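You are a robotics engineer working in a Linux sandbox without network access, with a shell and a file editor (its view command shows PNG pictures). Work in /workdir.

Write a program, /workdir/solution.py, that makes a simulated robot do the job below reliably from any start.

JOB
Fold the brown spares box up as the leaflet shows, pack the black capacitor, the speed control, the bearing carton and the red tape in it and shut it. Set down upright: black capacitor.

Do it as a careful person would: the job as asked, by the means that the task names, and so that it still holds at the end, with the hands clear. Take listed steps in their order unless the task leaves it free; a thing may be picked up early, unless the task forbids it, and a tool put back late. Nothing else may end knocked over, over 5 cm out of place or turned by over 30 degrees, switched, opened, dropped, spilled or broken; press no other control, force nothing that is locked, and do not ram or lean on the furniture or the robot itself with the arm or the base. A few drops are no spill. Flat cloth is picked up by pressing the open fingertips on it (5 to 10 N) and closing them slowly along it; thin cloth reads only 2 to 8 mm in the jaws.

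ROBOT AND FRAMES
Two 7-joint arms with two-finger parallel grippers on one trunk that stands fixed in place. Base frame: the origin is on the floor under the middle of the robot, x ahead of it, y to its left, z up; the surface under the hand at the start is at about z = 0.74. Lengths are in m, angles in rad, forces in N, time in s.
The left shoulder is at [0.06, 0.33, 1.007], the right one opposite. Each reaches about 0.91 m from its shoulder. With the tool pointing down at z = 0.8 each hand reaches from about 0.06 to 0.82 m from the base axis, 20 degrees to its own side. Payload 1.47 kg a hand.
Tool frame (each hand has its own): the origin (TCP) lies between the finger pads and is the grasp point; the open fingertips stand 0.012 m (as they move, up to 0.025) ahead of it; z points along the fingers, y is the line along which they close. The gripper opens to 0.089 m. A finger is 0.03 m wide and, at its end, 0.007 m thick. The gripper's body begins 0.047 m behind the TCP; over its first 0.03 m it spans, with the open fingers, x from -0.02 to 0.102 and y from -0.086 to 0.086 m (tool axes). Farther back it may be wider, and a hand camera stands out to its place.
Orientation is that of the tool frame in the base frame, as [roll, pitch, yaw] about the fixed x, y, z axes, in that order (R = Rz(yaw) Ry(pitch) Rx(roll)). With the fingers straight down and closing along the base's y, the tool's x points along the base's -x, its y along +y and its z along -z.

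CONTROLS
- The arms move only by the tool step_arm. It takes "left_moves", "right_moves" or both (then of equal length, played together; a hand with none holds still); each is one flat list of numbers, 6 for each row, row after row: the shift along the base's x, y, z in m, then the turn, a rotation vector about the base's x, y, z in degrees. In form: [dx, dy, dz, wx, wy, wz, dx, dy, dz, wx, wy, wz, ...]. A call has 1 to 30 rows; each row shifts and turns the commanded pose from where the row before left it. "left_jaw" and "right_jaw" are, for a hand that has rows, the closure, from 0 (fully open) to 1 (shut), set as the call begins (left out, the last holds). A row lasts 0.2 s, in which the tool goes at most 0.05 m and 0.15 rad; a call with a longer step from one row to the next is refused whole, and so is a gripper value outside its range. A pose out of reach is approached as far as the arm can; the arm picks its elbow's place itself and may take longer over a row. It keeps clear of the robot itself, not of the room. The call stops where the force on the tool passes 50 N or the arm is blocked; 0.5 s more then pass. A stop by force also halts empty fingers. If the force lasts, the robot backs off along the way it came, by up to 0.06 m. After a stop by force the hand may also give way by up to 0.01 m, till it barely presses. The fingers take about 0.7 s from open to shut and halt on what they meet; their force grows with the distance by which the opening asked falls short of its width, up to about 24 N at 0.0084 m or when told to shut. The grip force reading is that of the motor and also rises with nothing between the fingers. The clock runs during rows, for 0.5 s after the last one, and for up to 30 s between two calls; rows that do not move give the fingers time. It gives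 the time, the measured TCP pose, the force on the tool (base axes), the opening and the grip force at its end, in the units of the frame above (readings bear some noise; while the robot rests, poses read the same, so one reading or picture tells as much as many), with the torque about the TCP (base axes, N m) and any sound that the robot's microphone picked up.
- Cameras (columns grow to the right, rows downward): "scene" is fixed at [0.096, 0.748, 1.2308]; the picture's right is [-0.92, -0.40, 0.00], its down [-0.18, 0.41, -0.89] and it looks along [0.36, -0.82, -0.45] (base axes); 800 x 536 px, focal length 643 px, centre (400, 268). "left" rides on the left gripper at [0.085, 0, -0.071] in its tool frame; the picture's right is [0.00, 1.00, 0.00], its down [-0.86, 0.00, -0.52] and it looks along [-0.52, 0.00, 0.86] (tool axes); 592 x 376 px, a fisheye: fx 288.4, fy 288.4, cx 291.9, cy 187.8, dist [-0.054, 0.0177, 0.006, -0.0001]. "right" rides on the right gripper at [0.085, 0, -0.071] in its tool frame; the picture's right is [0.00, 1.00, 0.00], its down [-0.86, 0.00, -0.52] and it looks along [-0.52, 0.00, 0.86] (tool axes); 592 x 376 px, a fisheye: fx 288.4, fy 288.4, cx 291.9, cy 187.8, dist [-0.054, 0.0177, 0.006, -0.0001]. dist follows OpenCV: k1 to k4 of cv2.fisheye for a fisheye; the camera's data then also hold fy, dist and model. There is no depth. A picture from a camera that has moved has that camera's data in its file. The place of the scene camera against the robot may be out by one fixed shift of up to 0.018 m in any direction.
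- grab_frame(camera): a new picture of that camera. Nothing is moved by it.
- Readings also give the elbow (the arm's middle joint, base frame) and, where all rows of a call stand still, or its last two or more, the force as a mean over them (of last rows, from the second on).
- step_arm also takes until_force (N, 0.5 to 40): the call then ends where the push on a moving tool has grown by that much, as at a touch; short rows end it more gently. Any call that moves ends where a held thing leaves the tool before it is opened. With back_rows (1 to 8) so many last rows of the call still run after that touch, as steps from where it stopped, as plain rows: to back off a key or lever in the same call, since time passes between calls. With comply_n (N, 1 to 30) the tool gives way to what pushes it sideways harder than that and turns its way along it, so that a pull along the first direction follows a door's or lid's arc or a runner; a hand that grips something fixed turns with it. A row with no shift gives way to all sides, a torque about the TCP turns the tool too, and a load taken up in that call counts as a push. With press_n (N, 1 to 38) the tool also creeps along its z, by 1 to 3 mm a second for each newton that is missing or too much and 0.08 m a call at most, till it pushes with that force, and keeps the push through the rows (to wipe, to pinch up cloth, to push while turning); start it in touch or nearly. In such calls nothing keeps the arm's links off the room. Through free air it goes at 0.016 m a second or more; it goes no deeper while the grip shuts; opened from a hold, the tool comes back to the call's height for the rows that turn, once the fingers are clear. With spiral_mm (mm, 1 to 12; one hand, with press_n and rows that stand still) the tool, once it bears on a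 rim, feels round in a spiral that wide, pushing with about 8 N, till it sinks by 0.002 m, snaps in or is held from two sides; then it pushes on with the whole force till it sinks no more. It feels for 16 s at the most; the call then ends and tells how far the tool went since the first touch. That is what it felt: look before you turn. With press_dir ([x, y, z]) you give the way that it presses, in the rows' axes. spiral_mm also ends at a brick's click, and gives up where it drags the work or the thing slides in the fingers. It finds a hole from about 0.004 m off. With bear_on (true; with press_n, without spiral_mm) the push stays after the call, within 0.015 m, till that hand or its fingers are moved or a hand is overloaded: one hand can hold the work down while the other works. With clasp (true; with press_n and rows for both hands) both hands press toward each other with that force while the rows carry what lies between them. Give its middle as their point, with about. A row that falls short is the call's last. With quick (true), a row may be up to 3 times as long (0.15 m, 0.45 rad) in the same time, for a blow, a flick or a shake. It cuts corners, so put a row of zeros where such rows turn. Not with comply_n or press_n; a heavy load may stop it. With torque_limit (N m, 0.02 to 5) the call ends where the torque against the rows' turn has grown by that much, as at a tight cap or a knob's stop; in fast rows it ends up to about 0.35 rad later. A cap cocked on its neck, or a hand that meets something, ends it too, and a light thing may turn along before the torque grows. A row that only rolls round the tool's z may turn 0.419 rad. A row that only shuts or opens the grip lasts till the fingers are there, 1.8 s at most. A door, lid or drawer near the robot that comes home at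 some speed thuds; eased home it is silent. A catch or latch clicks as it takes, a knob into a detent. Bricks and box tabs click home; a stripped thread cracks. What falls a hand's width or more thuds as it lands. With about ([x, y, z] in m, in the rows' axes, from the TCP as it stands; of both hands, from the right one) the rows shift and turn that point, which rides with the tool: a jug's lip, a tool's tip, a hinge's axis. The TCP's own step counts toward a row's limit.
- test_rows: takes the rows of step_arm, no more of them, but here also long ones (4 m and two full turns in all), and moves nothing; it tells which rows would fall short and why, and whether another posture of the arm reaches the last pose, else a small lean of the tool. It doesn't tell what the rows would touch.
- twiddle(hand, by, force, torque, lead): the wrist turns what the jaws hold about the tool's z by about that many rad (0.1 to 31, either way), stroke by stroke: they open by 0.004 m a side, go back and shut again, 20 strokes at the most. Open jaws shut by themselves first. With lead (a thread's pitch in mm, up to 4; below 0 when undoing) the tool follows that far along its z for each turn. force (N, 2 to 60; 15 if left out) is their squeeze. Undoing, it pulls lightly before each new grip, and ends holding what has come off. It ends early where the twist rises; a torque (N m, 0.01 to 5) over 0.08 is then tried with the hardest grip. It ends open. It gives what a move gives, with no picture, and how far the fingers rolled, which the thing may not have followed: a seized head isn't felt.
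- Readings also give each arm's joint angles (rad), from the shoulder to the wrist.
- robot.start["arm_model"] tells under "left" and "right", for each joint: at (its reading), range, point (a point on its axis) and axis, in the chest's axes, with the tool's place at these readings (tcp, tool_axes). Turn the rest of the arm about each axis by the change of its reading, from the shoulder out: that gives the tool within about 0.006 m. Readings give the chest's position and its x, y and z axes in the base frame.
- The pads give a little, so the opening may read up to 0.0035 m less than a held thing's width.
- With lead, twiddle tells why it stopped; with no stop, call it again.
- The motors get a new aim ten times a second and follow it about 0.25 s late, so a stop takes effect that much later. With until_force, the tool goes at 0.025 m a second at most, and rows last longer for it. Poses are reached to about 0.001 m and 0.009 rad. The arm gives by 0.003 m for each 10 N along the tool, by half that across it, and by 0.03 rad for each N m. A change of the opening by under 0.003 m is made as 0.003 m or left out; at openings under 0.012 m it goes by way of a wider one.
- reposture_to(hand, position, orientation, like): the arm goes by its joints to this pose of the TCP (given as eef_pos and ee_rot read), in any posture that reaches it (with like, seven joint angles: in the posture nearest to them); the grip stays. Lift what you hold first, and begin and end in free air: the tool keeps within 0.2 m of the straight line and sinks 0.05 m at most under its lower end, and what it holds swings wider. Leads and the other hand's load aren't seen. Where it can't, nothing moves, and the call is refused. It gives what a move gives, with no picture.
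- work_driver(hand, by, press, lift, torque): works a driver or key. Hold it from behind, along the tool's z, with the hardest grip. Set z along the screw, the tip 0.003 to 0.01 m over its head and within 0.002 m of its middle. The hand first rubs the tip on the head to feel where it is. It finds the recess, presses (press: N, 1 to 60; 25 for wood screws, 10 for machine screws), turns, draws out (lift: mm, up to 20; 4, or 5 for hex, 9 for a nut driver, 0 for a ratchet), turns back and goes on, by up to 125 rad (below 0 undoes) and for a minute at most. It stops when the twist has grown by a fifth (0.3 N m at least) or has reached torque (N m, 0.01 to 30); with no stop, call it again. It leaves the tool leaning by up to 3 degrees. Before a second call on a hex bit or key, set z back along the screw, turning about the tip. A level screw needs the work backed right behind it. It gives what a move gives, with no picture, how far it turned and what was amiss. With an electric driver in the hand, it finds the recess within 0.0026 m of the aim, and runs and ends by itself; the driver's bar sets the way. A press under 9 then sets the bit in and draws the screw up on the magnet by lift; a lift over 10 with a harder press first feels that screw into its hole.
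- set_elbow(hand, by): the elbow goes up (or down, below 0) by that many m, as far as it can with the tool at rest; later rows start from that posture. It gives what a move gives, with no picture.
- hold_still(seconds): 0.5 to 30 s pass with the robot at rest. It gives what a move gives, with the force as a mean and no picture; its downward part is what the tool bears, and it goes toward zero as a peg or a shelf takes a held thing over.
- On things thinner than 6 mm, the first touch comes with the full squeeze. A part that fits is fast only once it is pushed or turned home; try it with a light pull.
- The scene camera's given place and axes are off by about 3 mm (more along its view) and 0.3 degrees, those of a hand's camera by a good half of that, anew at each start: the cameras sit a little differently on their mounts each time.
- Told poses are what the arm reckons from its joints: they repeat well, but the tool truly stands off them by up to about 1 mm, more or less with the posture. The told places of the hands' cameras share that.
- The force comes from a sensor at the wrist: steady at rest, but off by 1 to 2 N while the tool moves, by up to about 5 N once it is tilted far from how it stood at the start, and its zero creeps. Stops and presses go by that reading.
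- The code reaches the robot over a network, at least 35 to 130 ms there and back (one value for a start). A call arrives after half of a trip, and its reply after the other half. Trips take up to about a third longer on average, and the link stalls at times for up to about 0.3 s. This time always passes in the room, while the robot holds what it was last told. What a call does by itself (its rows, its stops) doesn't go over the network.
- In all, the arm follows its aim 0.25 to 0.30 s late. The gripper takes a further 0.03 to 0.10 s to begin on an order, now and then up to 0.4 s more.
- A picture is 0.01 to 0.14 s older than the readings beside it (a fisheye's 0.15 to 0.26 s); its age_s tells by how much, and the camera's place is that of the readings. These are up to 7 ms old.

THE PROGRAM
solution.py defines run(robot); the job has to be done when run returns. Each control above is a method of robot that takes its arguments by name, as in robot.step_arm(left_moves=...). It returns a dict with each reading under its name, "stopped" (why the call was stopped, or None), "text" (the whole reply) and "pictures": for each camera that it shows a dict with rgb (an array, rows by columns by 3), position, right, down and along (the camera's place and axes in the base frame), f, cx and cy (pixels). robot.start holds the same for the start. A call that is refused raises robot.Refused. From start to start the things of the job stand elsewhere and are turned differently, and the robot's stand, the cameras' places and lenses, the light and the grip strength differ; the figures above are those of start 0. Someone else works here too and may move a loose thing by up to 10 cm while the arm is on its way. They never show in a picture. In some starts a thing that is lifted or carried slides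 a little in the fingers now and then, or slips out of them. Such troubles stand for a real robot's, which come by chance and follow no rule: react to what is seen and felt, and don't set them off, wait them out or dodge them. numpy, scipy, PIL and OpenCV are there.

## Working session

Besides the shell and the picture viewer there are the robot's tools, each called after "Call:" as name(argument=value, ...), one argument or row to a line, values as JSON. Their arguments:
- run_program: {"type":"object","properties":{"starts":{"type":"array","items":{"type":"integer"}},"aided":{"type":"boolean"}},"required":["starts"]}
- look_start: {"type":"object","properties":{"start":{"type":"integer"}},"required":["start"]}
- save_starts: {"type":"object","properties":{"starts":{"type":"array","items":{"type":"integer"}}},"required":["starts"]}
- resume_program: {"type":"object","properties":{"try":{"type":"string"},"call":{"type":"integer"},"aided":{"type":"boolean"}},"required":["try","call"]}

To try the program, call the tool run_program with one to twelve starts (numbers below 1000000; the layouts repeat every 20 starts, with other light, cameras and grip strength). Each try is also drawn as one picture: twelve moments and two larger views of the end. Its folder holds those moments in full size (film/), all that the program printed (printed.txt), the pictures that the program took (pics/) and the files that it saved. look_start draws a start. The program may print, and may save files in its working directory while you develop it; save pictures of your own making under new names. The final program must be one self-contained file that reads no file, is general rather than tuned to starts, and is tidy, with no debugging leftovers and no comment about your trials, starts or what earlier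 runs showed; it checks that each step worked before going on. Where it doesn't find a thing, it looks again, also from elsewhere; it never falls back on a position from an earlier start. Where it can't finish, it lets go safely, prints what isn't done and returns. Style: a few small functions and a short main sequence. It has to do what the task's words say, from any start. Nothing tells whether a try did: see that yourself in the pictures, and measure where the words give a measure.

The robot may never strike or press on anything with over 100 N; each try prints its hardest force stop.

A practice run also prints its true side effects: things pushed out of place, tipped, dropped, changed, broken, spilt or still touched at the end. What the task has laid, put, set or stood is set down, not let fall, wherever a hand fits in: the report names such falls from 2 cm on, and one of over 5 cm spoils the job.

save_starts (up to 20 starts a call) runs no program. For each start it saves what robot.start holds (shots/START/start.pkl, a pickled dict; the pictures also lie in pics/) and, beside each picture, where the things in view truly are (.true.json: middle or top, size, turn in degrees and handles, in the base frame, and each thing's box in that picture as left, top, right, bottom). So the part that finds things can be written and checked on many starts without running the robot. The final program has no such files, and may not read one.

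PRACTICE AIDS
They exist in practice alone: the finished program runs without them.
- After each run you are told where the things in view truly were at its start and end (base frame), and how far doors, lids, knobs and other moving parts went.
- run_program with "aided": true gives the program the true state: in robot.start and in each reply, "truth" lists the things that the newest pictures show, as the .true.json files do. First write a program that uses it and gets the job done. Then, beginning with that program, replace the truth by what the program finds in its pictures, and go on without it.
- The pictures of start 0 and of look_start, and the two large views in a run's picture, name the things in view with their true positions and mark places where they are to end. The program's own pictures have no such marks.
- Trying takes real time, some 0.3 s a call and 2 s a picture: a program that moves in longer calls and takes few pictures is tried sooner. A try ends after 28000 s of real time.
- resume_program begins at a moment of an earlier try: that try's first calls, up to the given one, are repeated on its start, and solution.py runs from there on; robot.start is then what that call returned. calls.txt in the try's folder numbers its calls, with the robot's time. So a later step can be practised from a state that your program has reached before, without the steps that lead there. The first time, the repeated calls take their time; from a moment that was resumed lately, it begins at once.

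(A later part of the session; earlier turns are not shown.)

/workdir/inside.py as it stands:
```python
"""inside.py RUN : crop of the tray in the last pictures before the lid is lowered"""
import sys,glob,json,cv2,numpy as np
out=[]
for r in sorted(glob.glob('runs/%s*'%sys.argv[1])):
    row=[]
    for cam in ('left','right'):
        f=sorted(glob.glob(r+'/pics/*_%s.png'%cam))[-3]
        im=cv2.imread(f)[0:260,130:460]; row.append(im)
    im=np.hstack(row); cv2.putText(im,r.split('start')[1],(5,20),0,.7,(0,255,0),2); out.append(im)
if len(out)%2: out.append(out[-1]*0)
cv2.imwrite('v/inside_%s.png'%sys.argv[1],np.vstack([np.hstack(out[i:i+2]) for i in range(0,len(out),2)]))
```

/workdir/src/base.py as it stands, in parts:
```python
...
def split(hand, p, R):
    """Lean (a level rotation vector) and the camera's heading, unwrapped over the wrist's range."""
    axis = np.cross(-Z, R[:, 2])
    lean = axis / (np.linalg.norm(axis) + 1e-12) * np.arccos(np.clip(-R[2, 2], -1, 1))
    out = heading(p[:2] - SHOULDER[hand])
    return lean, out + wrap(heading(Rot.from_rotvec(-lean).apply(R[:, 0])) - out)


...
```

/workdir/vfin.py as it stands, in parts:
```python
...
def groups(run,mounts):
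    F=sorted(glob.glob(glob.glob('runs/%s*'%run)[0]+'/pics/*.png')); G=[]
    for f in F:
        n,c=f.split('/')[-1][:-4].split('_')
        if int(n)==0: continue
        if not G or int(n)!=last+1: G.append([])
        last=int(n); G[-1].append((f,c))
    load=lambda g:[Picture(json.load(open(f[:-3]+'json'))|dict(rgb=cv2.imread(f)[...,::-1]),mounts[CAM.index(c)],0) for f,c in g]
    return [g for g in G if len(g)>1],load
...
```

View /workdir/v/inside_072.png

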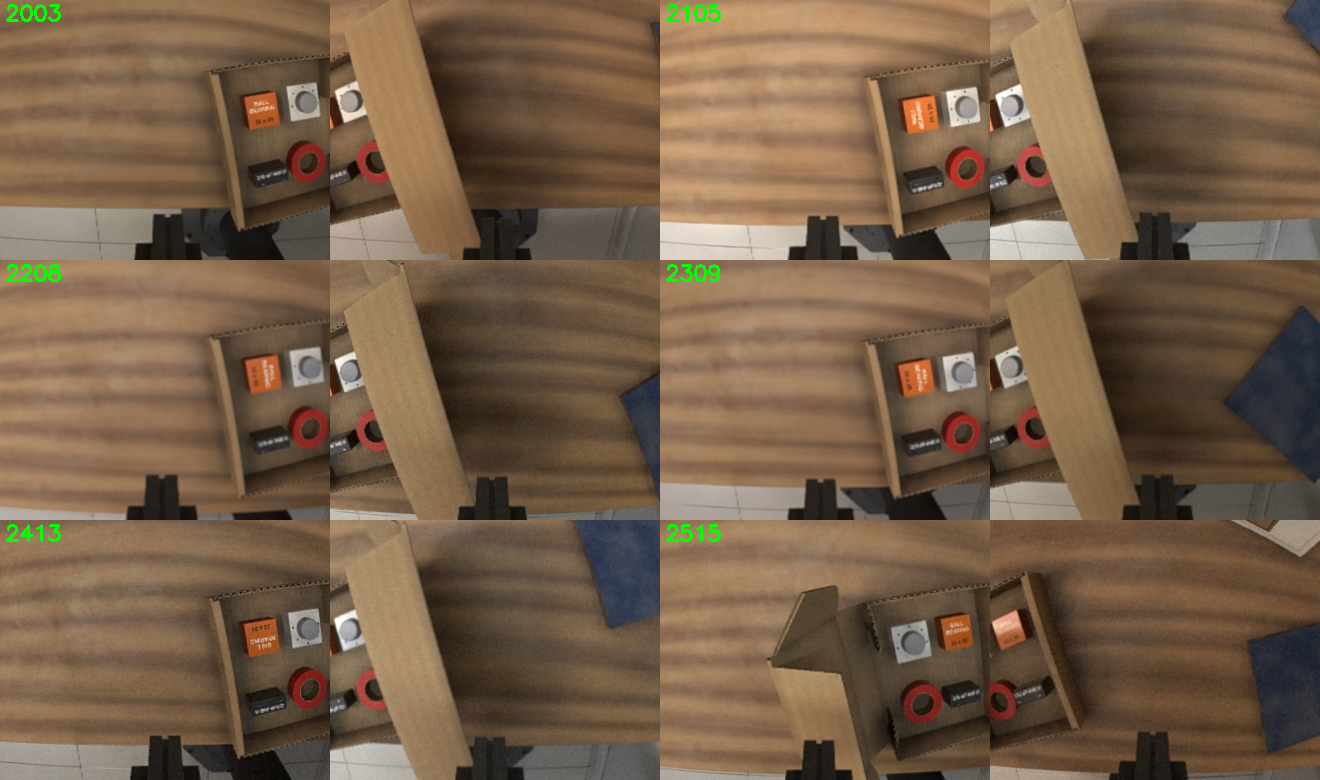

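View /workdir/runs/072_start2208/film.png

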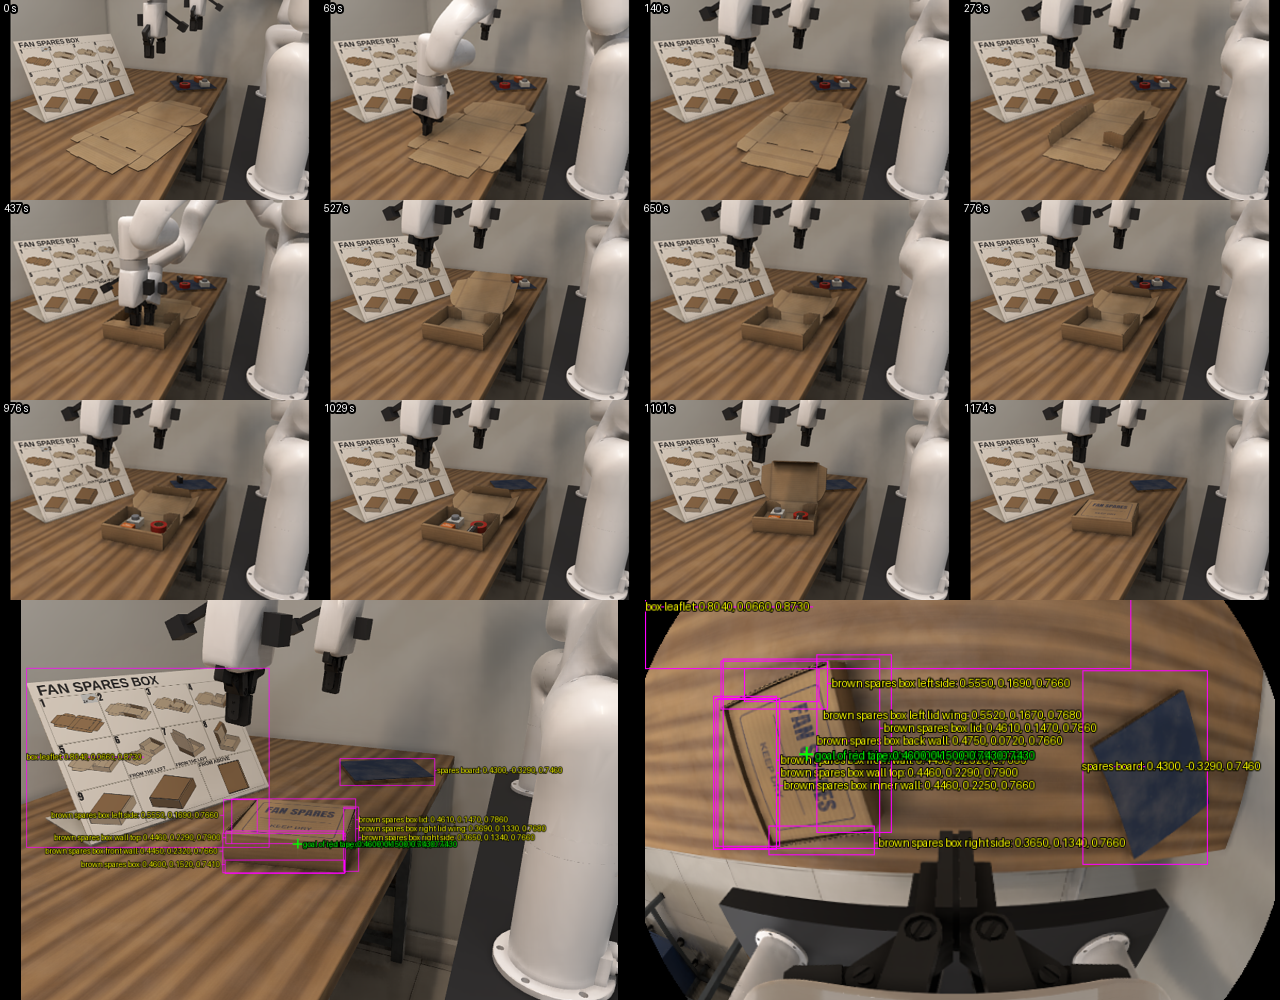

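Call:
run_program(
  starts=[2616,2717,2819,2907,3010,3114],
)

```text
start 2616: the program ran to its end; ended at 916 s after 484 calls; force stops 0; side effects: none; picture: runs/073_start2616/film.png
truly, at the start (base frame, m): brown spares box middle [0.416, 0.212, 0.741], turned 173.0 degrees; black capacitor middle [0.362, -0.212, 0.768], turned -80.0 degrees; brown spares box inside top [0.416, 0.21, 0.743], turned 173.0 degrees; speed control middle [0.473, -0.288, 0.77], turned -91.0 degrees; bearing carton middle [0.467, -0.204, 0.764], turned -77.0 degrees; red tape middle [0.372, -0.296, 0.761], turned -85.0 degrees; brown spares box back wall middle [0.402, 0.107, 0.741], turned to -0.0 degrees (shut 90.0, open 0.0); brown spares box left back ear middle [0.522, 0.092, 0.741], turned to 0.0 degrees (shut 90.0, open 0.0); brown spares box left side middle [0.536, 0.196, 0.741], turned to 0.0 degrees (shut 90.0, open 0.0); brown spares box lid middle [0.39, 0.007, 0.741], turned to -0.0 degrees (shut 90.0, open 0.0); brown spares box left lid wing middle [0.499, -0.01, 0.741], turned to 0.0 degrees (shut 90.0, open 0.0); brown spares box right back ear middle [0.283, 0.123, 0.741], turned to 0.0 degrees (shut 90.0, open 0.0); brown spares box right side middle [0.296, 0.227, 0.741], turned to -0.0 degrees (shut 90.0, open 0.0); brown spares box front wall middle [0.429, 0.317, 0.741], turned to -0.0 degrees (shut 90.0, open 0.0); brown spares box right lid wing middle [0.28, 0.018, 0.741], turned to 0.0 degrees (shut 90.0, open 0.0); spares board middle [0.42, -0.25, 0.746], turned -85.0 degrees
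truly, at the end (base frame, m): brown spares box middle [0.461, 0.155, 0.741], turned -165.0 degrees; brown spares box inside top [0.461, 0.153, 0.743], turned -165.0 degrees; brown spares box wall top middle [0.441, 0.231, 0.79], turned to 85.5 degrees (shut 90.0, open 0.0); brown spares box front wall middle [0.44, 0.234, 0.766], turned to 89.4 degrees (shut 90.0, open 0.0); brown spares box inner wall middle [0.442, 0.227, 0.766], turned to 93.6 degrees (shut 90.0, open 0.0); brown spares box lid flap middle [0.443, 0.222, 0.763], turned to 94.4 degrees (shut 90.0, open 0.0); brown spares box back wall middle [0.482, 0.076, 0.766], turned to 90.6 degrees (shut 90.0, open 0.0); brown spares box lid middle [0.462, 0.151, 0.786], turned to 92.0 degrees (shut 90.0, open 0.0); brown spares box left lid wing middle [0.551, 0.177, 0.768], turned to 87.8 degrees (shut 90.0, open 0.0); brown spares box left side middle [0.554, 0.18, 0.766], turned to 89.7 degrees (shut 90.0, open 0.0); brown spares box right lid wing middle [0.372, 0.129, 0.768], turned to 87.8 degrees (shut 90.0, open 0.0); brown spares box right side middle [0.367, 0.131, 0.766], turned to 89.6 degrees (shut 90.0, open 0.0); spares board middle [0.42, -0.25, 0.746], turned -85.0 degrees; box leaflet middle [0.788, 0.149, 0.873], turned -80.0 degrees
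truly, parts that move: brown spares box back wall turns from 90 (shut) to 0 (open) degrees: -0 at the start, -0.8 to 90.6 on the way, 90.6 at the end; brown spares box left back ear turns from 90 (shut) to 0 (open) degrees: 0 at the start, -12.7 to 172 on the way, 95.4 at the end; brown spares box left side turns from 90 (shut) to 0 (open) degrees: 0 at the start, -0.1 to 140.6 on the way, 89.7 at the end; brown spares box lid turns from 90 (shut) to 0 (open) degrees: -0 at the start, -1.3 to 92 on the way, 92 at the end; brown spares box left lid wing turns from 90 (shut) to 0 (open) degrees: 0 at the start, -0.3 to 96.2 on the way, 87.8 at the end; brown spares box right back ear turns from 90 (shut) to 0 (open) degrees: 0 at the start, -10.5 to 172 on the way, 92.2 at the end; brown spares box right side turns from 90 (shut) to 0 (open) degrees: -0 at the start, -0 to 139.6 on the way, 89.6 at the end; brown spares box front wall turns from 90 (shut) to 0 (open) degrees: -0 at the start, -0 to 90.5 on the way, 89.4 at the end

start 2717: the program ran to its end; ended at 1017 s after 532 calls; force stops 0; side effects: none; picture: runs/073_start2717/film.png
truly, at the start (base frame, m): brown spares box middle [0.621, 0.338, 0.741], turned 164.0 degrees; black capacitor middle [0.649, -0.209, 0.768], turned 158.0 degrees; brown spares box inside top [0.621, 0.337, 0.743], turned 164.0 degrees; speed control middle [0.526, -0.263, 0.77], turned 147.0 degrees; bearing carton middle [0.601, -0.302, 0.764], turned 161.0 degrees; red tape middle [0.573, -0.173, 0.761], turned 153.0 degrees; brown spares box right lid wing middle [0.456, 0.169, 0.741], turned to 0.0 degrees (shut 90.0, open 0.0); brown spares box right back ear middle [0.476, 0.272, 0.741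], turned to 0.0 degrees (shut 90.0, open 0.0); spares board middle [0.587, -0.238, 0.746], turned 153.0 degrees; brown spares box lid middle [0.563, 0.14, 0.741], turned to 0.0 degrees (shut 90.0, open 0.0); brown spares box lid flap middle [0.536, 0.048, 0.741], turned to 0.0 degrees (shut 90.0, open 0.0); brown spares box back wall middle [0.591, 0.237, 0.741], turned to -0.0 degrees (shut 90.0, open 0.0); brown spares box right side middle [0.506, 0.373, 0.741], turned to 0.0 degrees (shut 90.0, open 0.0); brown spares box left lid wing middle [0.668, 0.106, 0.741], turned to 0.0 degrees (shut 90.0, open 0.0); brown spares box left back ear middle [0.707, 0.203, 0.741], turned to 0.0 degrees (shut 90.0, open 0.0); brown spares box right front ear middle [0.536, 0.475, 0.741], turned to -0.0 degrees (shut 90.0, open 0.0)
truly, at the end (base frame, m): brown spares box middle [0.493, 0.153, 0.741], turned -167.0 degrees; brown spares box inside top [0.493, 0.152, 0.743], turned -167.0 degrees; brown spares box wall top middle [0.476, 0.23, 0.79], turned to 84.2 degrees (shut 90.0, open 0.0); brown spares box front wall middle [0.475, 0.233, 0.766], turned to 89.4 degrees (shut 90.0, open 0.0); brown spares box inner wall middle [0.477, 0.226, 0.767], turned to 94.9 degrees (shut 90.0, open 0.0); brown spares box lid flap middle [0.478, 0.221, 0.763], turned to 94.4 degrees (shut 90.0, open 0.0); brown spares box back wall middle [0.511, 0.074, 0.766], turned to 90.6 degrees (shut 90.0, open 0.0); brown spares box lid middle [0.494, 0.149, 0.786], turned to 92.0 degrees (shut 90.0, open 0.0); brown spares box left back ear middle [0.578, 0.094, 0.766], turned to 94.0 degrees (shut 90.0, open 0.0); brown spares box left lid wing middle [0.584, 0.171, 0.768], turned to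 87.8 degrees (shut 90.0, open 0.0); brown spares box left side middle [0.587, 0.174, 0.766], turned to 89.6 degrees (shut 90.0, open 0.0); brown spares box right side middle [0.399, 0.132, 0.766], turned to 89.5 degrees (shut 90.0, open 0.0); spares board middle [0.587, -0.238, 0.746], turned 153.0 degrees
truly, parts that move: brown spares box right lid wing turns from 90 (shut) to 0 (open) degrees: 0 at the start, 0 to 99.3 on the way, 87.8 at the end; brown spares box right back ear turns from 90 (shut) to 0 (open) degrees: 0 at the start, -12.4 to 172 on the way, 92.1 at the end; brown spares box lid turns from 90 (shut) to 0 (open) degrees: 0 at the start, -1.3 to 92 on the way, 92 at the end; brown spares box lid flap turns from 90 (shut) to 0 (open) degrees: 0 at the start, -0.2 to 172 on the way, 94.4 at the end; brown spares box back wall turns from 90 (shut) to 0 (open) degrees: -0 at the start, -0.2 to 90.6 on the way, 90.6 at the end; brown spares box right side turns from 90 (shut) to 0 (open) degrees: 0 at the start, 0 to 140.5 on the way, 89.5 at the end; brown spares box left lid wing turns from 90 (shut) to 0 (open) degrees: 0 at the start, 0 to 103.6 on the way, 87.8 at the end; brown spares box left back ear turns from 90 (shut) to 0 (open) degrees: 0 at the start, -10.7 to 172 on the way, 94 at the end

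start 2819: the program ran to its end; ended at 977 s after 512 calls; force stops 0; side effects: none; picture: runs/073_start2819/film.png
truly, at the start (base frame, m): brown spares box middle [0.429, 0.166, 0.741], turned 162.0 degrees; black capacitor middle [0.412, -0.35, 0.768], turned -3.0 degrees; brown spares box inside top [0.429, 0.165, 0.743], turned 162.0 degrees; speed control middle [0.511, -0.258, 0.77], turned -14.0 degrees; bearing carton middle [0.428, -0.246, 0.764], turned 0.0 degrees; red tape middle [0.496, -0.359, 0.761], turned -8.0 degrees; brown spares box left back ear middle [0.511, 0.029, 0.741], turned to 0.0 degrees (shut 90.0, open 0.0); brown spares box back wall middle [0.396, 0.066, 0.741], turned to -0.0 degrees (shut 90.0, open 0.0); brown spares box left side middle [0.544, 0.129, 0.741], turned to 0.0 degrees (shut 90.0, open 0.0); brown spares box left lid wing middle [0.469, -0.067, 0.741], turned to 0.0 degrees (shut 90.0, open 0.0); brown spares box lid middle [0.365, -0.03, 0.741], turned to -0.0 degrees (shut 90.0, open 0.0); brown spares box right back ear middle [0.282, 0.104, 0.741], turned to 0.0 degrees (shut 90.0, open 0.0); spares board middle [0.462, -0.301, 0.746], turned -8.0 degrees; brown spares box right lid wing middle [0.259, 0.002, 0.741], turned to 0.0 degrees (shut 90.0, open 0.0); brown spares box right side middle [0.314, 0.204, 0.741], turned to 0.0 degrees (shut 90.0, open 0.0); brown spares box lid flap middle [0.335, -0.121, 0.741], turned to 0.0 degrees (shut 90.0, open 0.0)
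truly, at the end (base frame, m): brown spares box middle [0.461, 0.152, 0.741], turned -165.0 degrees; brown spares box inside top [0.461, 0.151, 0.743], turned -165.0 degrees; brown spares box wall top middle [0.44, 0.228, 0.79], turned to 86.4 degrees (shut 90.0, open 0.0); brown spares box front wall middle [0.44, 0.231, 0.766], turned to 89.4 degrees (shut 90.0, open 0.0); brown spares box inner wall middle [0.441, 0.225, 0.766], turned to 92.7 degrees (shut 90.0, open 0.0); brown spares box lid flap middle [0.443, 0.219, 0.763], turned to 94.6 degrees (shut 90.0, open 0.0); brown spares box lid middle [0.462, 0.148, 0.786], turned to 92.0 degrees (shut 90.0, open 0.0); brown spares box back wall middle [0.482, 0.074, 0.766], turned to 90.6 degrees (shut 90.0, open 0.0); brown spares box left lid wing middle [0.551, 0.175, 0.768], turned to 87.8 degrees (shut 90.0, open 0.0); brown spares box left side middle [0.554, 0.178, 0.766], turned to 89.6 degrees (shut 90.0, open 0.0); brown spares box right lid wing middle [0.372, 0.126, 0.768], turned to 87.8 degrees (shut 90.0, open 0.0); brown spares box right side middle [0.368, 0.127, 0.766], turned to 89.6 degrees (shut 90.0, open 0.0); spares board middle [0.462, -0.301, 0.746], turned -8.0 degrees; box leaflet middle [0.798, -0.069, 0.873], turned -99.0 degrees
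truly, parts that move: brown spares box left back ear turns from 90 (shut) to 0 (open) degrees: 0 at the start, -10 to 172 on the way, 92.8 at the end; brown spares box back wall turns from 90 (shut) to 0 (open) degrees: -0 at the start, -0.1 to 90.6 on the way, 90.6 at the end; brown spares box left side turns from 90 (shut) to 0 (open) degrees: 0 at the start, -0.1 to 139.3 on the way, 89.6 at the end; brown spares box left lid wing turns from 90 (shut) to 0 (open) degrees: 0 at the start, -0.1 to 98.7 on the way, 87.8 at the end; brown spares box lid turns from 90 (shut) to 0 (open) degrees: -0 at the start, -1 to 92 on the way, 92 at the end; brown spares box right back ear turns from 90 (shut) to 0 (open) degrees: 0 at the start, -9.2 to 172 on the way, 92.2 at the end; brown spares box right lid wing turns from 90 (shut) to 0 (open) degrees: 0 at the start, -0.1 to 100 on the way, 87.8 at the end; brown spares box right side turns from 90 (shut) to 0 (open) degrees: 0 at the start, 0 to 138.9 on the way, 89.6 at the end
pack: stopped in row 5 (right hand): the held thing left the tool; the commanded pose is now the measured one

start 2907: the program ran to its end; ended at 934 s after 487 calls; force stops 0; side effects: none; picture: runs/073_start2907/film.png
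truly, at the start (base frame, m): brown spares box middle [0.52, 0.246, 0.741], turned -4.0 degrees; black capacitor middle [0.687, -0.162, 0.768], turned -180.0 degrees; brown spares box inside top [0.52, 0.248, 0.743], turned -4.0 degrees; speed control middle [0.595, -0.26, 0.77], turned 169.0 degrees; bearing carton middle [0.679, -0.267, 0.764], turned -177.0 degrees; red tape middle [0.603, -0.158, 0.761], turned 175.0 degrees; brown spares box left front ear middle [0.392, 0.148, 0.741], turned to -0.0 degrees (shut 90.0, open 0.0); brown spares box front wall middle [0.512, 0.141, 0.741], turned to -0.0 degrees (shut 90.0, open 0.0); brown spares box left side middle [0.4, 0.255, 0.741], turned to 0.0 degrees (shut 90.0, open 0.0); brown spares box wall top middle [0.51, 0.113, 0.741], turned to -0.0 degrees (shut 90.0, open 0.0); brown spares box inner wall middle [0.509, 0.087, 0.741], turned to -0.0 degrees (shut 90.0, open 0.0); brown spares box left back ear middle [0.407, 0.36, 0.741], turned to 0.0 degrees (shut 90.0, open 0.0); brown spares box right front ear middle [0.633, 0.13, 0.741], turned to -0.0 degrees (shut 90.0, open 0.0); brown spares box back wall middle [0.527, 0.352, 0.741], turned to -0.0 degrees (shut 90.0, open 0.0); brown spares box right side middle [0.64, 0.238, 0.741], turned to 0.0 degrees (shut 90.0, open 0.0); spares board middle [0.641, -0.213, 0.746], turned 175.0 degrees
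truly, at the end (base frame, m): brown spares box middle [0.494, 0.154, 0.741], turned 12.0 degrees; brown spares box inside top [0.494, 0.155, 0.743], turned 12.0 degrees; brown spares box wall top middle [0.51, 0.077, 0.79], turned to 84.7 degrees (shut 90.0, open 0.0); brown spares box back wall middle [0.477, 0.233, 0.766], turned to 90.5 degrees (shut 90.0, open 0.0); brown spares box lid middle [0.493, 0.158, 0.786], turned to 92.1 degrees (shut 90.0, open 0.0); brown spares box front wall middle [0.511, 0.074, 0.766], turned to 89.4 degrees (shut 90.0, open 0.0); brown spares box inner wall middle [0.51, 0.081, 0.767], turned to 94.4 degrees (shut 90.0, open 0.0); brown spares box right front ear middle [0.576, 0.091, 0.766], turned to 89.6 degrees (shut 90.0, open 0.0); brown spares box right lid wing middle [0.584, 0.175, 0.768], turned to 87.8 degrees (shut 90.0, open 0.0); brown spares box right side middle [0.589, 0.174, 0.766], turned to 89.5 degrees (shut 90.0, open 0.0); brown spares box left side middle [0.399, 0.134, 0.766], turned to 89.5 degrees (shut 90.0, open 0.0); spares board middle [0.641, -0.213, 0.746], turned 175.0 degrees
truly, parts that move: brown spares box left front ear turns from 90 (shut) to 0 (open) degrees: -0 at the start, -12.6 to 172 on the way, 89.6 at the end; brown spares box front wall turns from 90 (shut) to 0 (open) degrees: -0 at the start, -0 to 90.7 on the way, 89.4 at the end; brown spares box left side turns from 90 (shut) to 0 (open) degrees: 0 at the start, 0 to 140.5 on the way, 89.5 at the end; brown spares box wall top turns from 90 (shut) to 0 (open) degrees: -0 at the start, -0 to 97.9 on the way, 84.7 at the end; brown spares box inner wall turns from 90 (shut) to 0 (open) degrees: -0 at the start, -0 to 109.2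 on the way, 94.4 at the end; brown spares box left back ear turns from 90 (shut) to 0 (open) degrees: 0 at the start, -12.5 to 172 on the way, 89.2 at the end; brown spares box right front ear turns from 90 (shut) to 0 (open) degrees: -0 at the start, -8.7 to 172 on the way, 89.6 at the end; brown spares box back wall turns from 90 (shut) to 0 (open) degrees: -0 at the start, -0.2 to 90.5 on the way, 90.5 at the end

start 3010: the program ran to its end; ended at 1227 s after 615 calls; force stops 0; side effects: none; picture: runs/073_start3010/film.png
truly, at the start (base frame, m): brown spares box middle [0.601, 0.348, 0.741], turned -175.0 degrees; black capacitor middle [0.508, -0.204, 0.768], turned -46.0 degrees; brown spares box inside top [0.601, 0.346, 0.743], turned -175.0 degrees; speed control middle [0.642, -0.204, 0.77], turned -57.0 degrees; bearing carton middle [0.59, -0.139, 0.764], turned -43.0 degrees; red tape middle [0.562, -0.268, 0.761], turned -51.0 degrees; spares board middle [0.577, -0.203, 0.746], turned -51.0 degrees; brown spares box right back ear middle [0.49, 0.232, 0.741], turned to 0.0 degrees (shut 90.0, open 0.0); brown spares box right lid wing middle [0.51, 0.129, 0.741], turned to 0.0 degrees (shut 90.0, open 0.0); brown spares box right side middle [0.481, 0.336, 0.741], turned to 0.0 degrees (shut 90.0, open 0.0); brown spares box lid flap middle [0.628, 0.046, 0.741], turned to 0.0 degrees (shut 90.0, open 0.0); brown spares box back wall middle [0.61, 0.242, 0.741], turned to -0.0 degrees (shut 90.0, open 0.0); brown spares box lid middle [0.62, 0.142, 0.741], turned to 0.0 degrees (shut 90.0, open 0.0); brown spares box right front ear middle [0.471, 0.443, 0.741], turned to -0.0 degrees (shut 90.0, open 0.0); brown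 spares box front wall middle [0.591, 0.453, 0.741], turned to -0.0 degrees (shut 90.0, open 0.0); brown spares box wall top middle [0.589, 0.48, 0.741], turned to -0.0 degrees (shut 90.0, open 0.0)
truly, at the end (base frame, m): brown spares box middle [0.49, 0.154, 0.741], turned -166.0 degrees; brown spares box inside top [0.491, 0.153, 0.743], turned -166.0 degrees; brown spares box wall top middle [0.472, 0.231, 0.79], turned to 86.1 degrees (shut 90.0, open 0.0); brown spares box front wall middle [0.471, 0.234, 0.766], turned to 89.4 degrees (shut 90.0, open 0.0); brown spares box inner wall middle [0.473, 0.227, 0.766], turned to 93.1 degrees (shut 90.0, open 0.0); brown spares box lid flap middle [0.474, 0.222, 0.763], turned to 94.6 degrees (shut 90.0, open 0.0); brown spares box back wall middle [0.51, 0.075, 0.766], turned to 90.6 degrees (shut 90.0, open 0.0); brown spares box lid middle [0.492, 0.15, 0.786], turned to 91.9 degrees (shut 90.0, open 0.0); brown spares box left lid wing middle [0.581, 0.174, 0.768], turned to 87.8 degrees (shut 90.0, open 0.0); brown spares box left side middle [0.584, 0.177, 0.766], turned to 89.7 degrees (shut 90.0, open 0.0); brown spares box right side middle [0.397, 0.131, 0.766], turned to 89.6 degrees (shut 90.0, open 0.0); spares board middle [0.577, -0.203, 0.746], turned -51.0 degrees; box leaflet middle [0.865, 0.119, 0.873], turned -101.0 degrees
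truly, parts that move: brown spares box right back ear turns from 90 (shut) to 0 (open) degrees: 0 at the start, -12.8 to 172 on the way, 93.4 at the end; brown spares box right lid wing turns from 90 (shut) to 0 (open) degrees: 0 at the start, 0 to 99.1 on the way, 87.8 at the end; brown spares box right side turns from 90 (shut) to 0 (open) degrees: 0 at the start, 0 to 140.7 on the way, 89.6 at the end; brown spares box lid flap turns from 90 (shut) to 0 (open) degrees: 0 at the start, 0 to 172 on the way, 94.6 at the end; brown spares box back wall turns from 90 (shut) to 0 (open) degrees: -0 at the start, -0.1 to 90.7 on the way, 90.6 at the end; brown spares box lid turns from 90 (shut) to 0 (open) degrees: 0 at the start, -1 to 91.9 on the way, 91.9 at the end; brown spares box right front ear turns from 90 (shut) to 0 (open) degrees: -0 at the start, -12.8 to 171.5 on the way, 89.6 at the end; brown spares box front wall turns from 90 (shut) to 0 (open) degrees: -0 at the start, -0 to 90.6 on the way, 89.4 at the end
pack: no hold on the bearing carton

start 3114: the program ran to its end; ended at 982 s after 505 calls; force stops 1, the hardest at 50 N; side effects: none; picture: runs/073_start3114/film.png
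truly, at the start (base frame, m): brown spares box middle [0.367, 0.205, 0.741], turned 174.0 degrees; black capacitor middle [0.504, -0.224, 0.768], turned -159.0 degrees; brown spares box inside top [0.367, 0.203, 0.743], turned 174.0 degrees; speed control middle [0.452, -0.348, 0.77], turned -170.0 degrees; bearing carton middle [0.533, -0.325, 0.764], turned -156.0 degrees; red tape middle [0.424, -0.25, 0.761], turned -164.0 degrees; spares board middle [0.479, -0.288, 0.746], turned -164.0 degrees; brown spares box left back ear middle [0.476, 0.088, 0.741], turned to 0.0 degrees (shut 90.0, open 0.0); brown spares box left lid wing middle [0.456, -0.014, 0.741], turned to 0.0 degrees (shut 90.0, open 0.0); brown spares box back wall middle [0.357, 0.1, 0.741], turned to -0.0 degrees (shut 90.0, open 0.0); brown spares box lid middle [0.347, 0.0, 0.741], turned to 0.0 degrees (shut 90.0, open 0.0); brown spares box left side middle [0.487, 0.193, 0.741], turned to 0.0 degrees (shut 90.0, open 0.0); box leaflet middle [0.726, 0.054, 0.873], turned -89.0 degrees; brown spares box lid flap middle [0.337, -0.096, 0.741], turned to 0.0 degrees (shut 90.0, open 0.0); brown spares box right back ear middle [0.237, 0.112, 0.741], turned to 0.0 degrees (shut 90.0, open 0.0); brown spares box right lid wing middle [0.236, 0.007, 0.741], turned to 0.0 degrees (shut 90.0, open 0.0)
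truly, at the end (base frame, m): brown spares box middle [0.46, 0.154, 0.741], turned -167.0 degrees; brown spares box inside top [0.46, 0.152, 0.743], turned -167.0 degrees; brown spares box wall top middle [0.442, 0.23, 0.79], turned to 86.3 degrees (shut 90.0, open 0.0); brown spares box front wall middle [0.441, 0.233, 0.766], turned to 89.4 degrees (shut 90.0, open 0.0); brown spares box inner wall middle [0.443, 0.226, 0.766], turned to 92.8 degrees (shut 90.0, open 0.0); brown spares box lid flap middle [0.444, 0.221, 0.763], turned to 94.8 degrees (shut 90.0, open 0.0); brown spares box back wall middle [0.479, 0.075, 0.766], turned to 90.5 degrees (shut 90.0, open 0.0); brown spares box lid middle [0.461, 0.149, 0.786], turned to 92.0 degrees (shut 90.0, open 0.0); brown spares box left lid wing middle [0.551, 0.173, 0.768], turned to 87.8 degrees (shut 90.0, open 0.0); brown spares box left side middle [0.554, 0.176, 0.766], turned to 89.5 degrees (shut 90.0, open 0.0); brown spares box right lid wing middle [0.37, 0.13, 0.768], turned to 87.8 degrees (shut 90.0, open 0.0); brown spares box right side middle [0.366, 0.132, 0.766], turned to 89.5 degrees (shut 90.0, open 0.0); box leaflet middle [0.745, 0.049, 0.873], turned -94.0 degrees; spares board middle [0.479, -0.288, 0.746], turned -164.0 degrees
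truly, parts that move: brown spares box left back ear turns from 90 (shut) to 0 (open) degrees: 0 at the start, -8 to 172 on the way, 91 at the end; brown spares box left lid wing turns from 90 (shut) to 0 (open) degrees: 0 at the start, -0.3 to 98.7 on the way, 87.8 at the end; brown spares box back wall turns from 90 (shut) to 0 (open) degrees: -0 at the start, -0 to 90.5 on the way, 90.5 at the end; brown spares box lid turns from 90 (shut) to 0 (open) degrees: 0 at the start, -1.1 to 92 on the way, 92 at the end; brown spares box left side turns from 90 (shut) to 0 (open) degrees: 0 at the start, -0.1 to 138.4 on the way, 89.5 at the end; brown spares box lid flap turns from 90 (shut) to 0 (open) degrees: 0 at the start, 0 to 172 on the way, 94.8 at the end; brown spares box right back ear turns from 90 (shut) to 0 (open) degrees: 0 at the start, -10.5 to 172 on the way, 91 at the end; brown spares box right lid wing turns from 90 (shut) to 0 (open) degrees: 0 at the start, 0 to 97.5 on the way, 87.8 at the end
fold_near_side: stopped in row 6 (left hand): the force on the tool passed its limit at 50 N (the readings are from after the stop); the commanded pose is now the measured one
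```

```bash
cd /workdir && cat p/d_pack.py
```

```text
# ---------------------------------------------------------------- packing

def choose_grip(hand, thing, obstacles):
    """The heading for the hand's camera that leaves the fingers most room and is easy on the wrist."""
    way = thing.frame.origin[:2] - hand.shoulder
    easiest, slack = (np.interp(np.linalg.norm(way), [620, 720], span) for span in ([35, 0], [30, 5]))

    def merit(yaw):
        width, turn = thing.width(yaw), abs(wrap(yaw - heading(way) - easiest))
        fingers = [(s * (width / 2 + v), u, 0) for s in (-1, 1) for v in (4, 13, 22) for u in (-25, -5, 15)]
        room = np.min([other.distance(Frame(*thing.frame.origin[:2], yaw).at(fingers)) for other in obstacles], axis=0)
        return np.minimum(room, 10).sum() / 3 - turn / slack - 99 * (turn > 92) - width / 3

    return max(thing.frame.yaw + np.arange(0, 360, 15 if thing.name == "red tape" else 90), key=merit)


def gripping(point, yaw, tilt, width):
    """The pose in which the fingers, leaning back by the tilt, hold a spare whose foot is at the point."""
    return Frame(*point[:2], yaw).tool([0, 3 - tilt / 10, point[2] - TABLE + 3 + abs(15 * polar(tilt)[1])], U, (0, -tilt), width)


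def carry(arms, box, thing, yaw, tilt, goal, clear):
    """Pick a spare up, carry it with its foot so far clear of the table and set it down at the goal."""
    hand, width = arms.right, thing.width(yaw)
    grip, place = gripping(thing.frame.at(thing.foot * Z), yaw, tilt, width), gripping(*goal, width)
    hand.fly(lifted(grip, 65), gap=width + 22)
    if not still_there(snap(arms, "right"), thing):
        raise Trouble(f"the {thing.name} is no longer where it was")
    hand.go(lifted(grip, 42), step=15)
    hand.feel(grip, newtons=6)
    if hand.pose[0][2] > grip[0][2] + 8:
        raise Trouble(f"no room for the fingers beside the {thing.name}")
    hand.pinch(width - 4.5, width + 3, thing.name)
    above = lifted(place, clear + TABLE - goal[0][2])
    hand.go(lifted(grip, clear - thing.foot), above, lifted(place, 22), step=28)
    hand.feel(lifted(place, -9), newtons=3)
    if hand.opening < width - 8:
        raise Trouble(f"the {thing.name} has slipped out")
    hand.jaws(width + 14)
    hand.fly(above)


def roll_over(arms, box, thing, yaw, tilt):
    """Lay a toppled spare on the middle of the board or, if it lies there, give it a quarter turn."""
    spot = box.board.frame.at(12 * Z)
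    across = heading(spot[:2] - arms.right.shoulder) - 85
    askew = wrap(thing.frame.yaw + 90 - across, 180)
    if abs(askew) < 15 and np.linalg.norm(thing.frame.origin - spot) < 40:
        carry(arms, box, thing, across + askew, 46, (spot, across, -29), 45)
    else:
        carry(arms, box, thing, yaw, tilt, (spot, across + 120 + wrap(yaw - askew - across - 120, 180), tilt), box.clear)


def pack(arms, box, name):
    """Take a spare from wherever it is to its place in the tray; a toppled capacitor is stood up first."""
    spot = box.frame.at([*SPARES[name], CARD])
    tilt = np.clip((np.linalg.norm(spot[:2] - arms.right.shoulder) - 672) / 3.5, 8, 27)
    box.set_down.discard(name)
    arms.withdraw([arms.left], 480, box.place[1] + 130)
    others = look_for_spare(arms, box, name)
    thing = others.pop(name)
    yaw = choose_grip(arms.right, thing, [*others.values(), *box.walls])
    if name == "black capacitor" and not (thing.standing and thing.lettered):
        roll_over(arms, box, thing, yaw, tilt)
    else:
        carry(arms, box, thing, yaw, tilt, (spot, box.rightward.yaw + 180, tilt), box.clear)
        box.set_down.add(name)


def packed(box):
    """The spares that have been set down in the tray and are seen on its floor, the capacitor upright."""
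    return {name for name, thing in find_spares([picture for picture in box.pictures if picture.in_hand], box).items()
            if name in box.set_down and thing.foot < 16 and (np.abs(box.frame.of(thing.frame.origin)) < (85, 65, 1)).all()
            and (thing.standing or name != "black capacitor")}
```

```bash
cd /workdir && python3 inside.py 073 && cp solution.py final_v3.py; ls runs/073_start3114 runs/073_start3114/film; ls runs | grep -E "start(14|34|674|3114)$"; ls runs/068_start674; grep -o "box leaflet[^;]*" -r runs/068_start674/*.txt | head
```

```text
runs/073_start3114:
calls.txt
film
film.png
pics
printed.txt
solution.py

runs/073_start3114/film:
00_0s.png
01_44s.png
02_83s.png
03_182s.png
04_275s.png
05_385s.png
06_500s.png
07_568s.png
08_631s.png
09_782s.png
10_888s.png
11_982s.png
002_start14
039_start14
044_start14
045_start14
046_start14
047_start14
048_start14
049_start14
050_start14
055_start14
068_start674
073_start3114
calls.txt
film
film.png
pics
printed.txt
solution.py
```

View /workdir/v/inside_073.png

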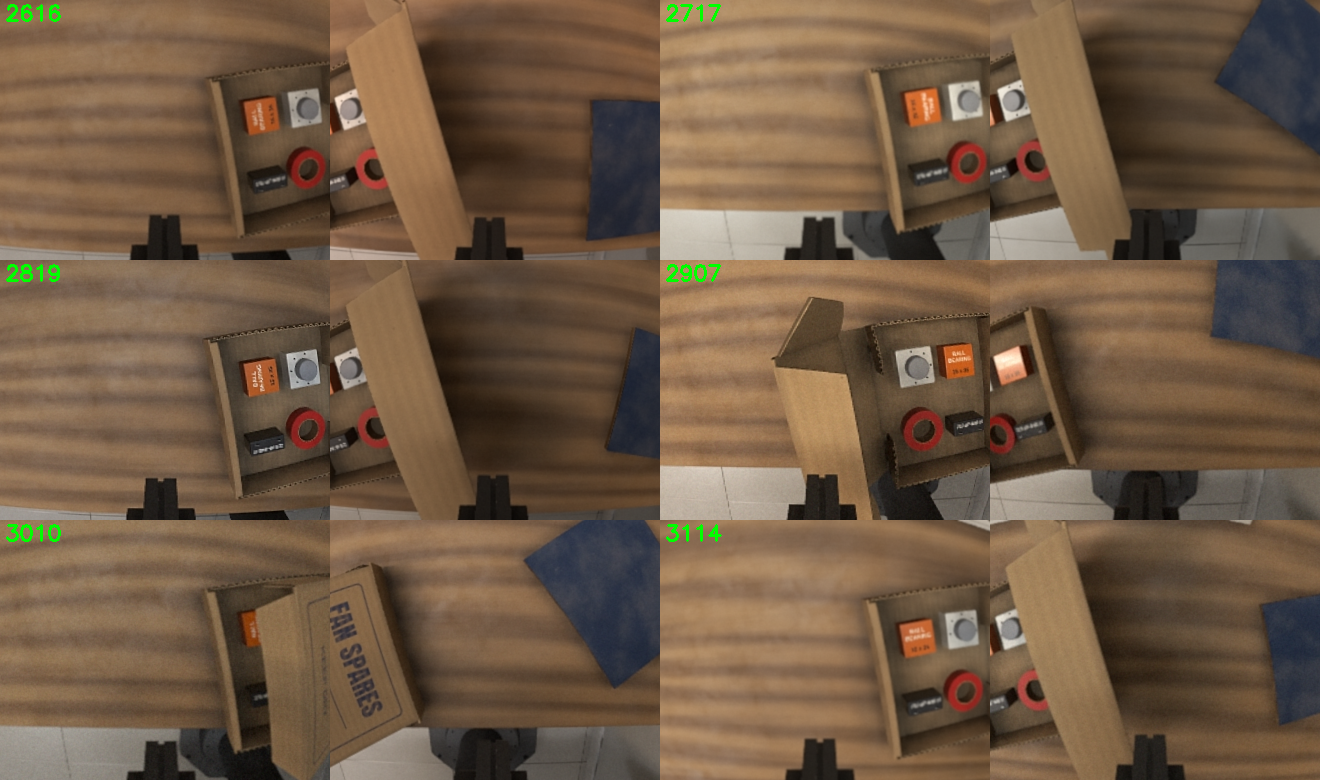

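View /workdir/runs/073_start3114/film.png

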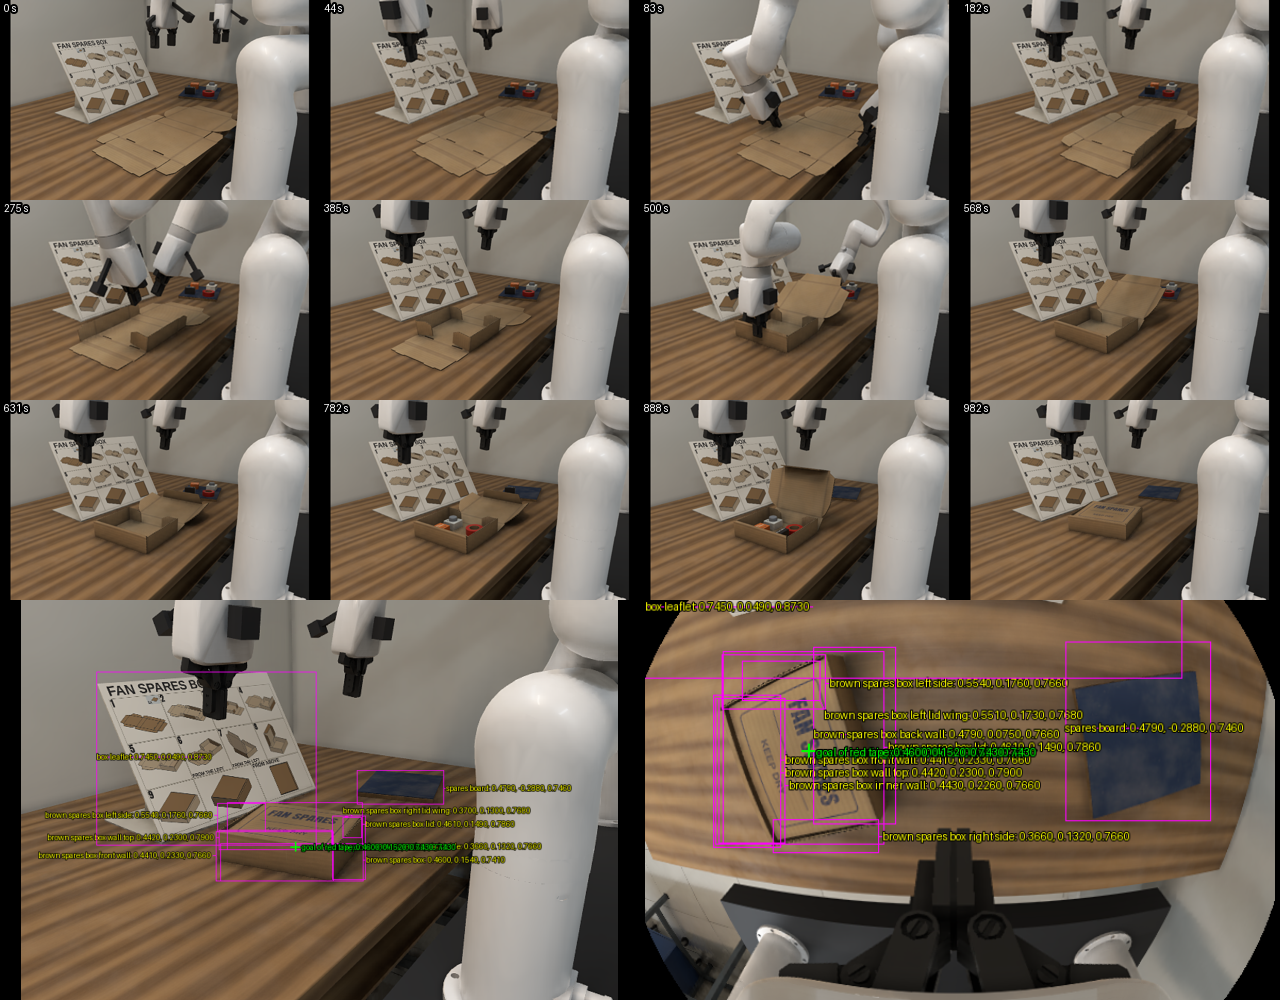

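```bash
cd /workdir && cat > /tmp/seq.py <<'EOF'
import sys,glob,cv2,numpy as np
r=glob.glob('runs/%s*'%sys.argv[1])[0]; cam=sys.argv[2]; fs=sorted(glob.glob(r+'/pics/*_%s.png'%cam)); fs=eval('fs[%s]'%sys.argv[3]); n=int(sys.argv[4]); W=1500//n
ims=[]
for f in fs:
    im=cv2.imread(f); im=cv2.resize(im,(W,int(W*im.shape[0]/im.shape[1])),interpolation=cv2.INTER_AREA); cv2.putText(im,f.split('/')[-1][:3],(5,20),0,.6,(0,255,0),2); ims.append(im)
while len(ims)%n: ims.append(ims[0]*0)
cv2.imwrite(sys.argv[5],np.vstack([np.hstack(ims[i:i+n]) for i in range(0,len(ims),n)]))
EOF
cp /tmp/seq.py seq.py; ls runs/073_start3010/pics/*_scene.png | wc -l; python3 seq.py 073_start3010 scene 1: 7 v/s3010.png; python3 seq.py 073_start3114 scene -4: 2 v/s3114.png; cat p/b_model.py | sed -n 60,140p; cat vfin.py
```

```text
35
    ear = [(99, 78.2), (99, 136), (131.5, 136), (141.5, 116), (141.5, 78.2)]
    wing = [(91.8, 137.6), (100, 138.6), (107, 143.6), (116, 153.6), (125, 166.6), (131.5, 180.6), (131.5, 260.6), (91.8, 276.6)]
    for side, s in SIDES.items():
        panels[side] = "floor", (96.5 * s, 0), s * V, np.multiply([(96.5, -78.2), (143.5, -78.2), (143.5, 78.2), (96.5, 78.2)], (s, 1))
        panels[side + " wing"] = "lid", (91.8 * s, 0), s * V, np.multiply(wing, (s, 1))
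        for end, e in ENDS.items():
            panels[f"{side} {end} ear"] = side, (0, 78.2 * e), e * U, np.multiply(ear, (s, e))
    return panels


PANELS = cut_blank()


def on_lid(back, lid, along, inward):
    """(u, z) of a point so far along the lid from its crease and so far off its plane."""
    return np.array(BACK_CREASE[1:]) + 48 * polar(back) + along * polar(back + lid) + inward * polar(back + lid + 90)


class Box:
    """What is known of the box: where it lies, how far each crease is folded, what is around it."""

    def __init__(self, arms, place, edge):
        self.place, self.edge, self.board = place, edge, None
        self.angles = dict.fromkeys(PANELS, 0.0)
        self.set_down, self.pictures = set(), []
        self.lid_side = 1 if polar(place[2])[1] < 0 else -1
        self.front_hand, self.lid_hand = (arms.left, arms.right)[::self.lid_side]

    @property
    def frame(self):
        return Frame(*self.place, mirrored=self.lid_side < 0)

    @property
    def rightward(self):
        """The box's frame with u to the robot's right, on whichever side the lid is."""
        return Frame(*self.place + (0, 0, 90 - 90 * self.lid_side))

    @property
    def overhang(self):
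        """How far the flat near side stands out over the table's edge."""
        return self.edge - self.rightward.at([143.5, 25, 0])[0]

    @property
    def wanted_overhang(self):
        return np.clip((self.edge - 170) / 3, 20, 35)

    @property
    def work_place(self):
        x = max(self.edge + 102, 450)
        return x, max(self.board.corners[:, 1].max() + 322 + 22 * self.lid_side, 500 - 0.6 * x), -90 * self.lid_side

    @property
    def middle_place(self):
        return max(self.edge + 108, 460), max(self.board.corners[:, 1].max() + 195, 155), 14 - 90 * self.lid_side

    def is_at(self, place):
        return np.abs(self.place - place).max() < 15

    @property
    def walls(self):
        """What stands up from the open box: the tray's walls, the back ears, the wings and the flap."""
        strips = [(0, -77, 10, 196), (0, 278, 12, 170)]
        strips += [(s * v, *rest) for s in (-1, 1) for v, *rest in ((97, 0, 160, 4), (68, 78, 4, 58), (118, 215, 110, 16))]
        return [Thing("wall", [*self.frame.at([v, u, 0])[:2], self.place[2], 0], (length, width, 48)) for v, u, length, width in strips]

    @property
    def clear(self):
        """The height at which a spare passes over the walls, and over the flap if that lies in the way."""
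        return max(on_lid(self.angles["back"], self.angles["lid"], 153, 42)[1] * (self.lid_side > 0), 50) + 18

    def ground(self, points):
        """How high a thing at these points would stand: on the board, the tray's floor, the open lid or the table."""
        v, u, _ = np.moveaxis(self.frame.of(points), -1, 0)
        on_card = (np.abs(v) < 97) & (u > -81) & (u < 280)
        card = CARD + np.maximum(u - BACK_CREASE[1], 0) * polar(self.angles["back"])[1]
        return np.where(on_card, card, 12.0 * (self.board.distance(points) == 0) if self.board else 0.0)

    @property
    def ease(self):
        """The lean toward the robot that the front hand needs to reach the front wall."""
        return np.clip((np.linalg.norm(self.frame.at([0, -40, 0])[:2] - self.front_hand.shoulder) - 690) / 3.2, 0, 24)
"""vfin.py RUN... : replay calibration and the last looks of a try from its pics/"""
exec(open("vt.py").read())
import glob,json
from types import SimpleNamespace as NS
CAM=["left","right","scene"]
def groups(run,mounts):
    F=sorted(glob.glob(glob.glob('runs/%s*'%run)[0]+'/pics/*.png')); G=[]
    for f in F:
        n,c=f.split('/')[-1][:-4].split('_')
        if int(n)==0: continue
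        if not G or int(n)!=last+1: G.append([])
        last=int(n); G[-1].append((f,c))
    load=lambda g:[Picture(json.load(open(f[:-3]+'json'))|dict(rgb=cv2.imread(f)[...,::-1]),mounts[CAM.index(c)],0) for f,c in g]
    return [g for g in G if len(g)>1],load
def setup(run):
    arms=NS(left=NS(straighten=lambda p:0,view=lambda *a:0),mounts=np.zeros((3,6))); arms.right=arms.left
    G,load=groups(run,arms.mounts); it=iter(G)
    globals()["look"]=lambda *a: load(next(it))
    box=survey(arms)
    return arms,box,G,load
if __name__=="__main__":
    arms,box,G,load=setup(sys.argv[1]); print(arms.mounts, box.place)
    import pickle; pickle.dump(arms.mounts,open('/tmp/m_%s.pkl'%sys.argv[1],'wb'))
```

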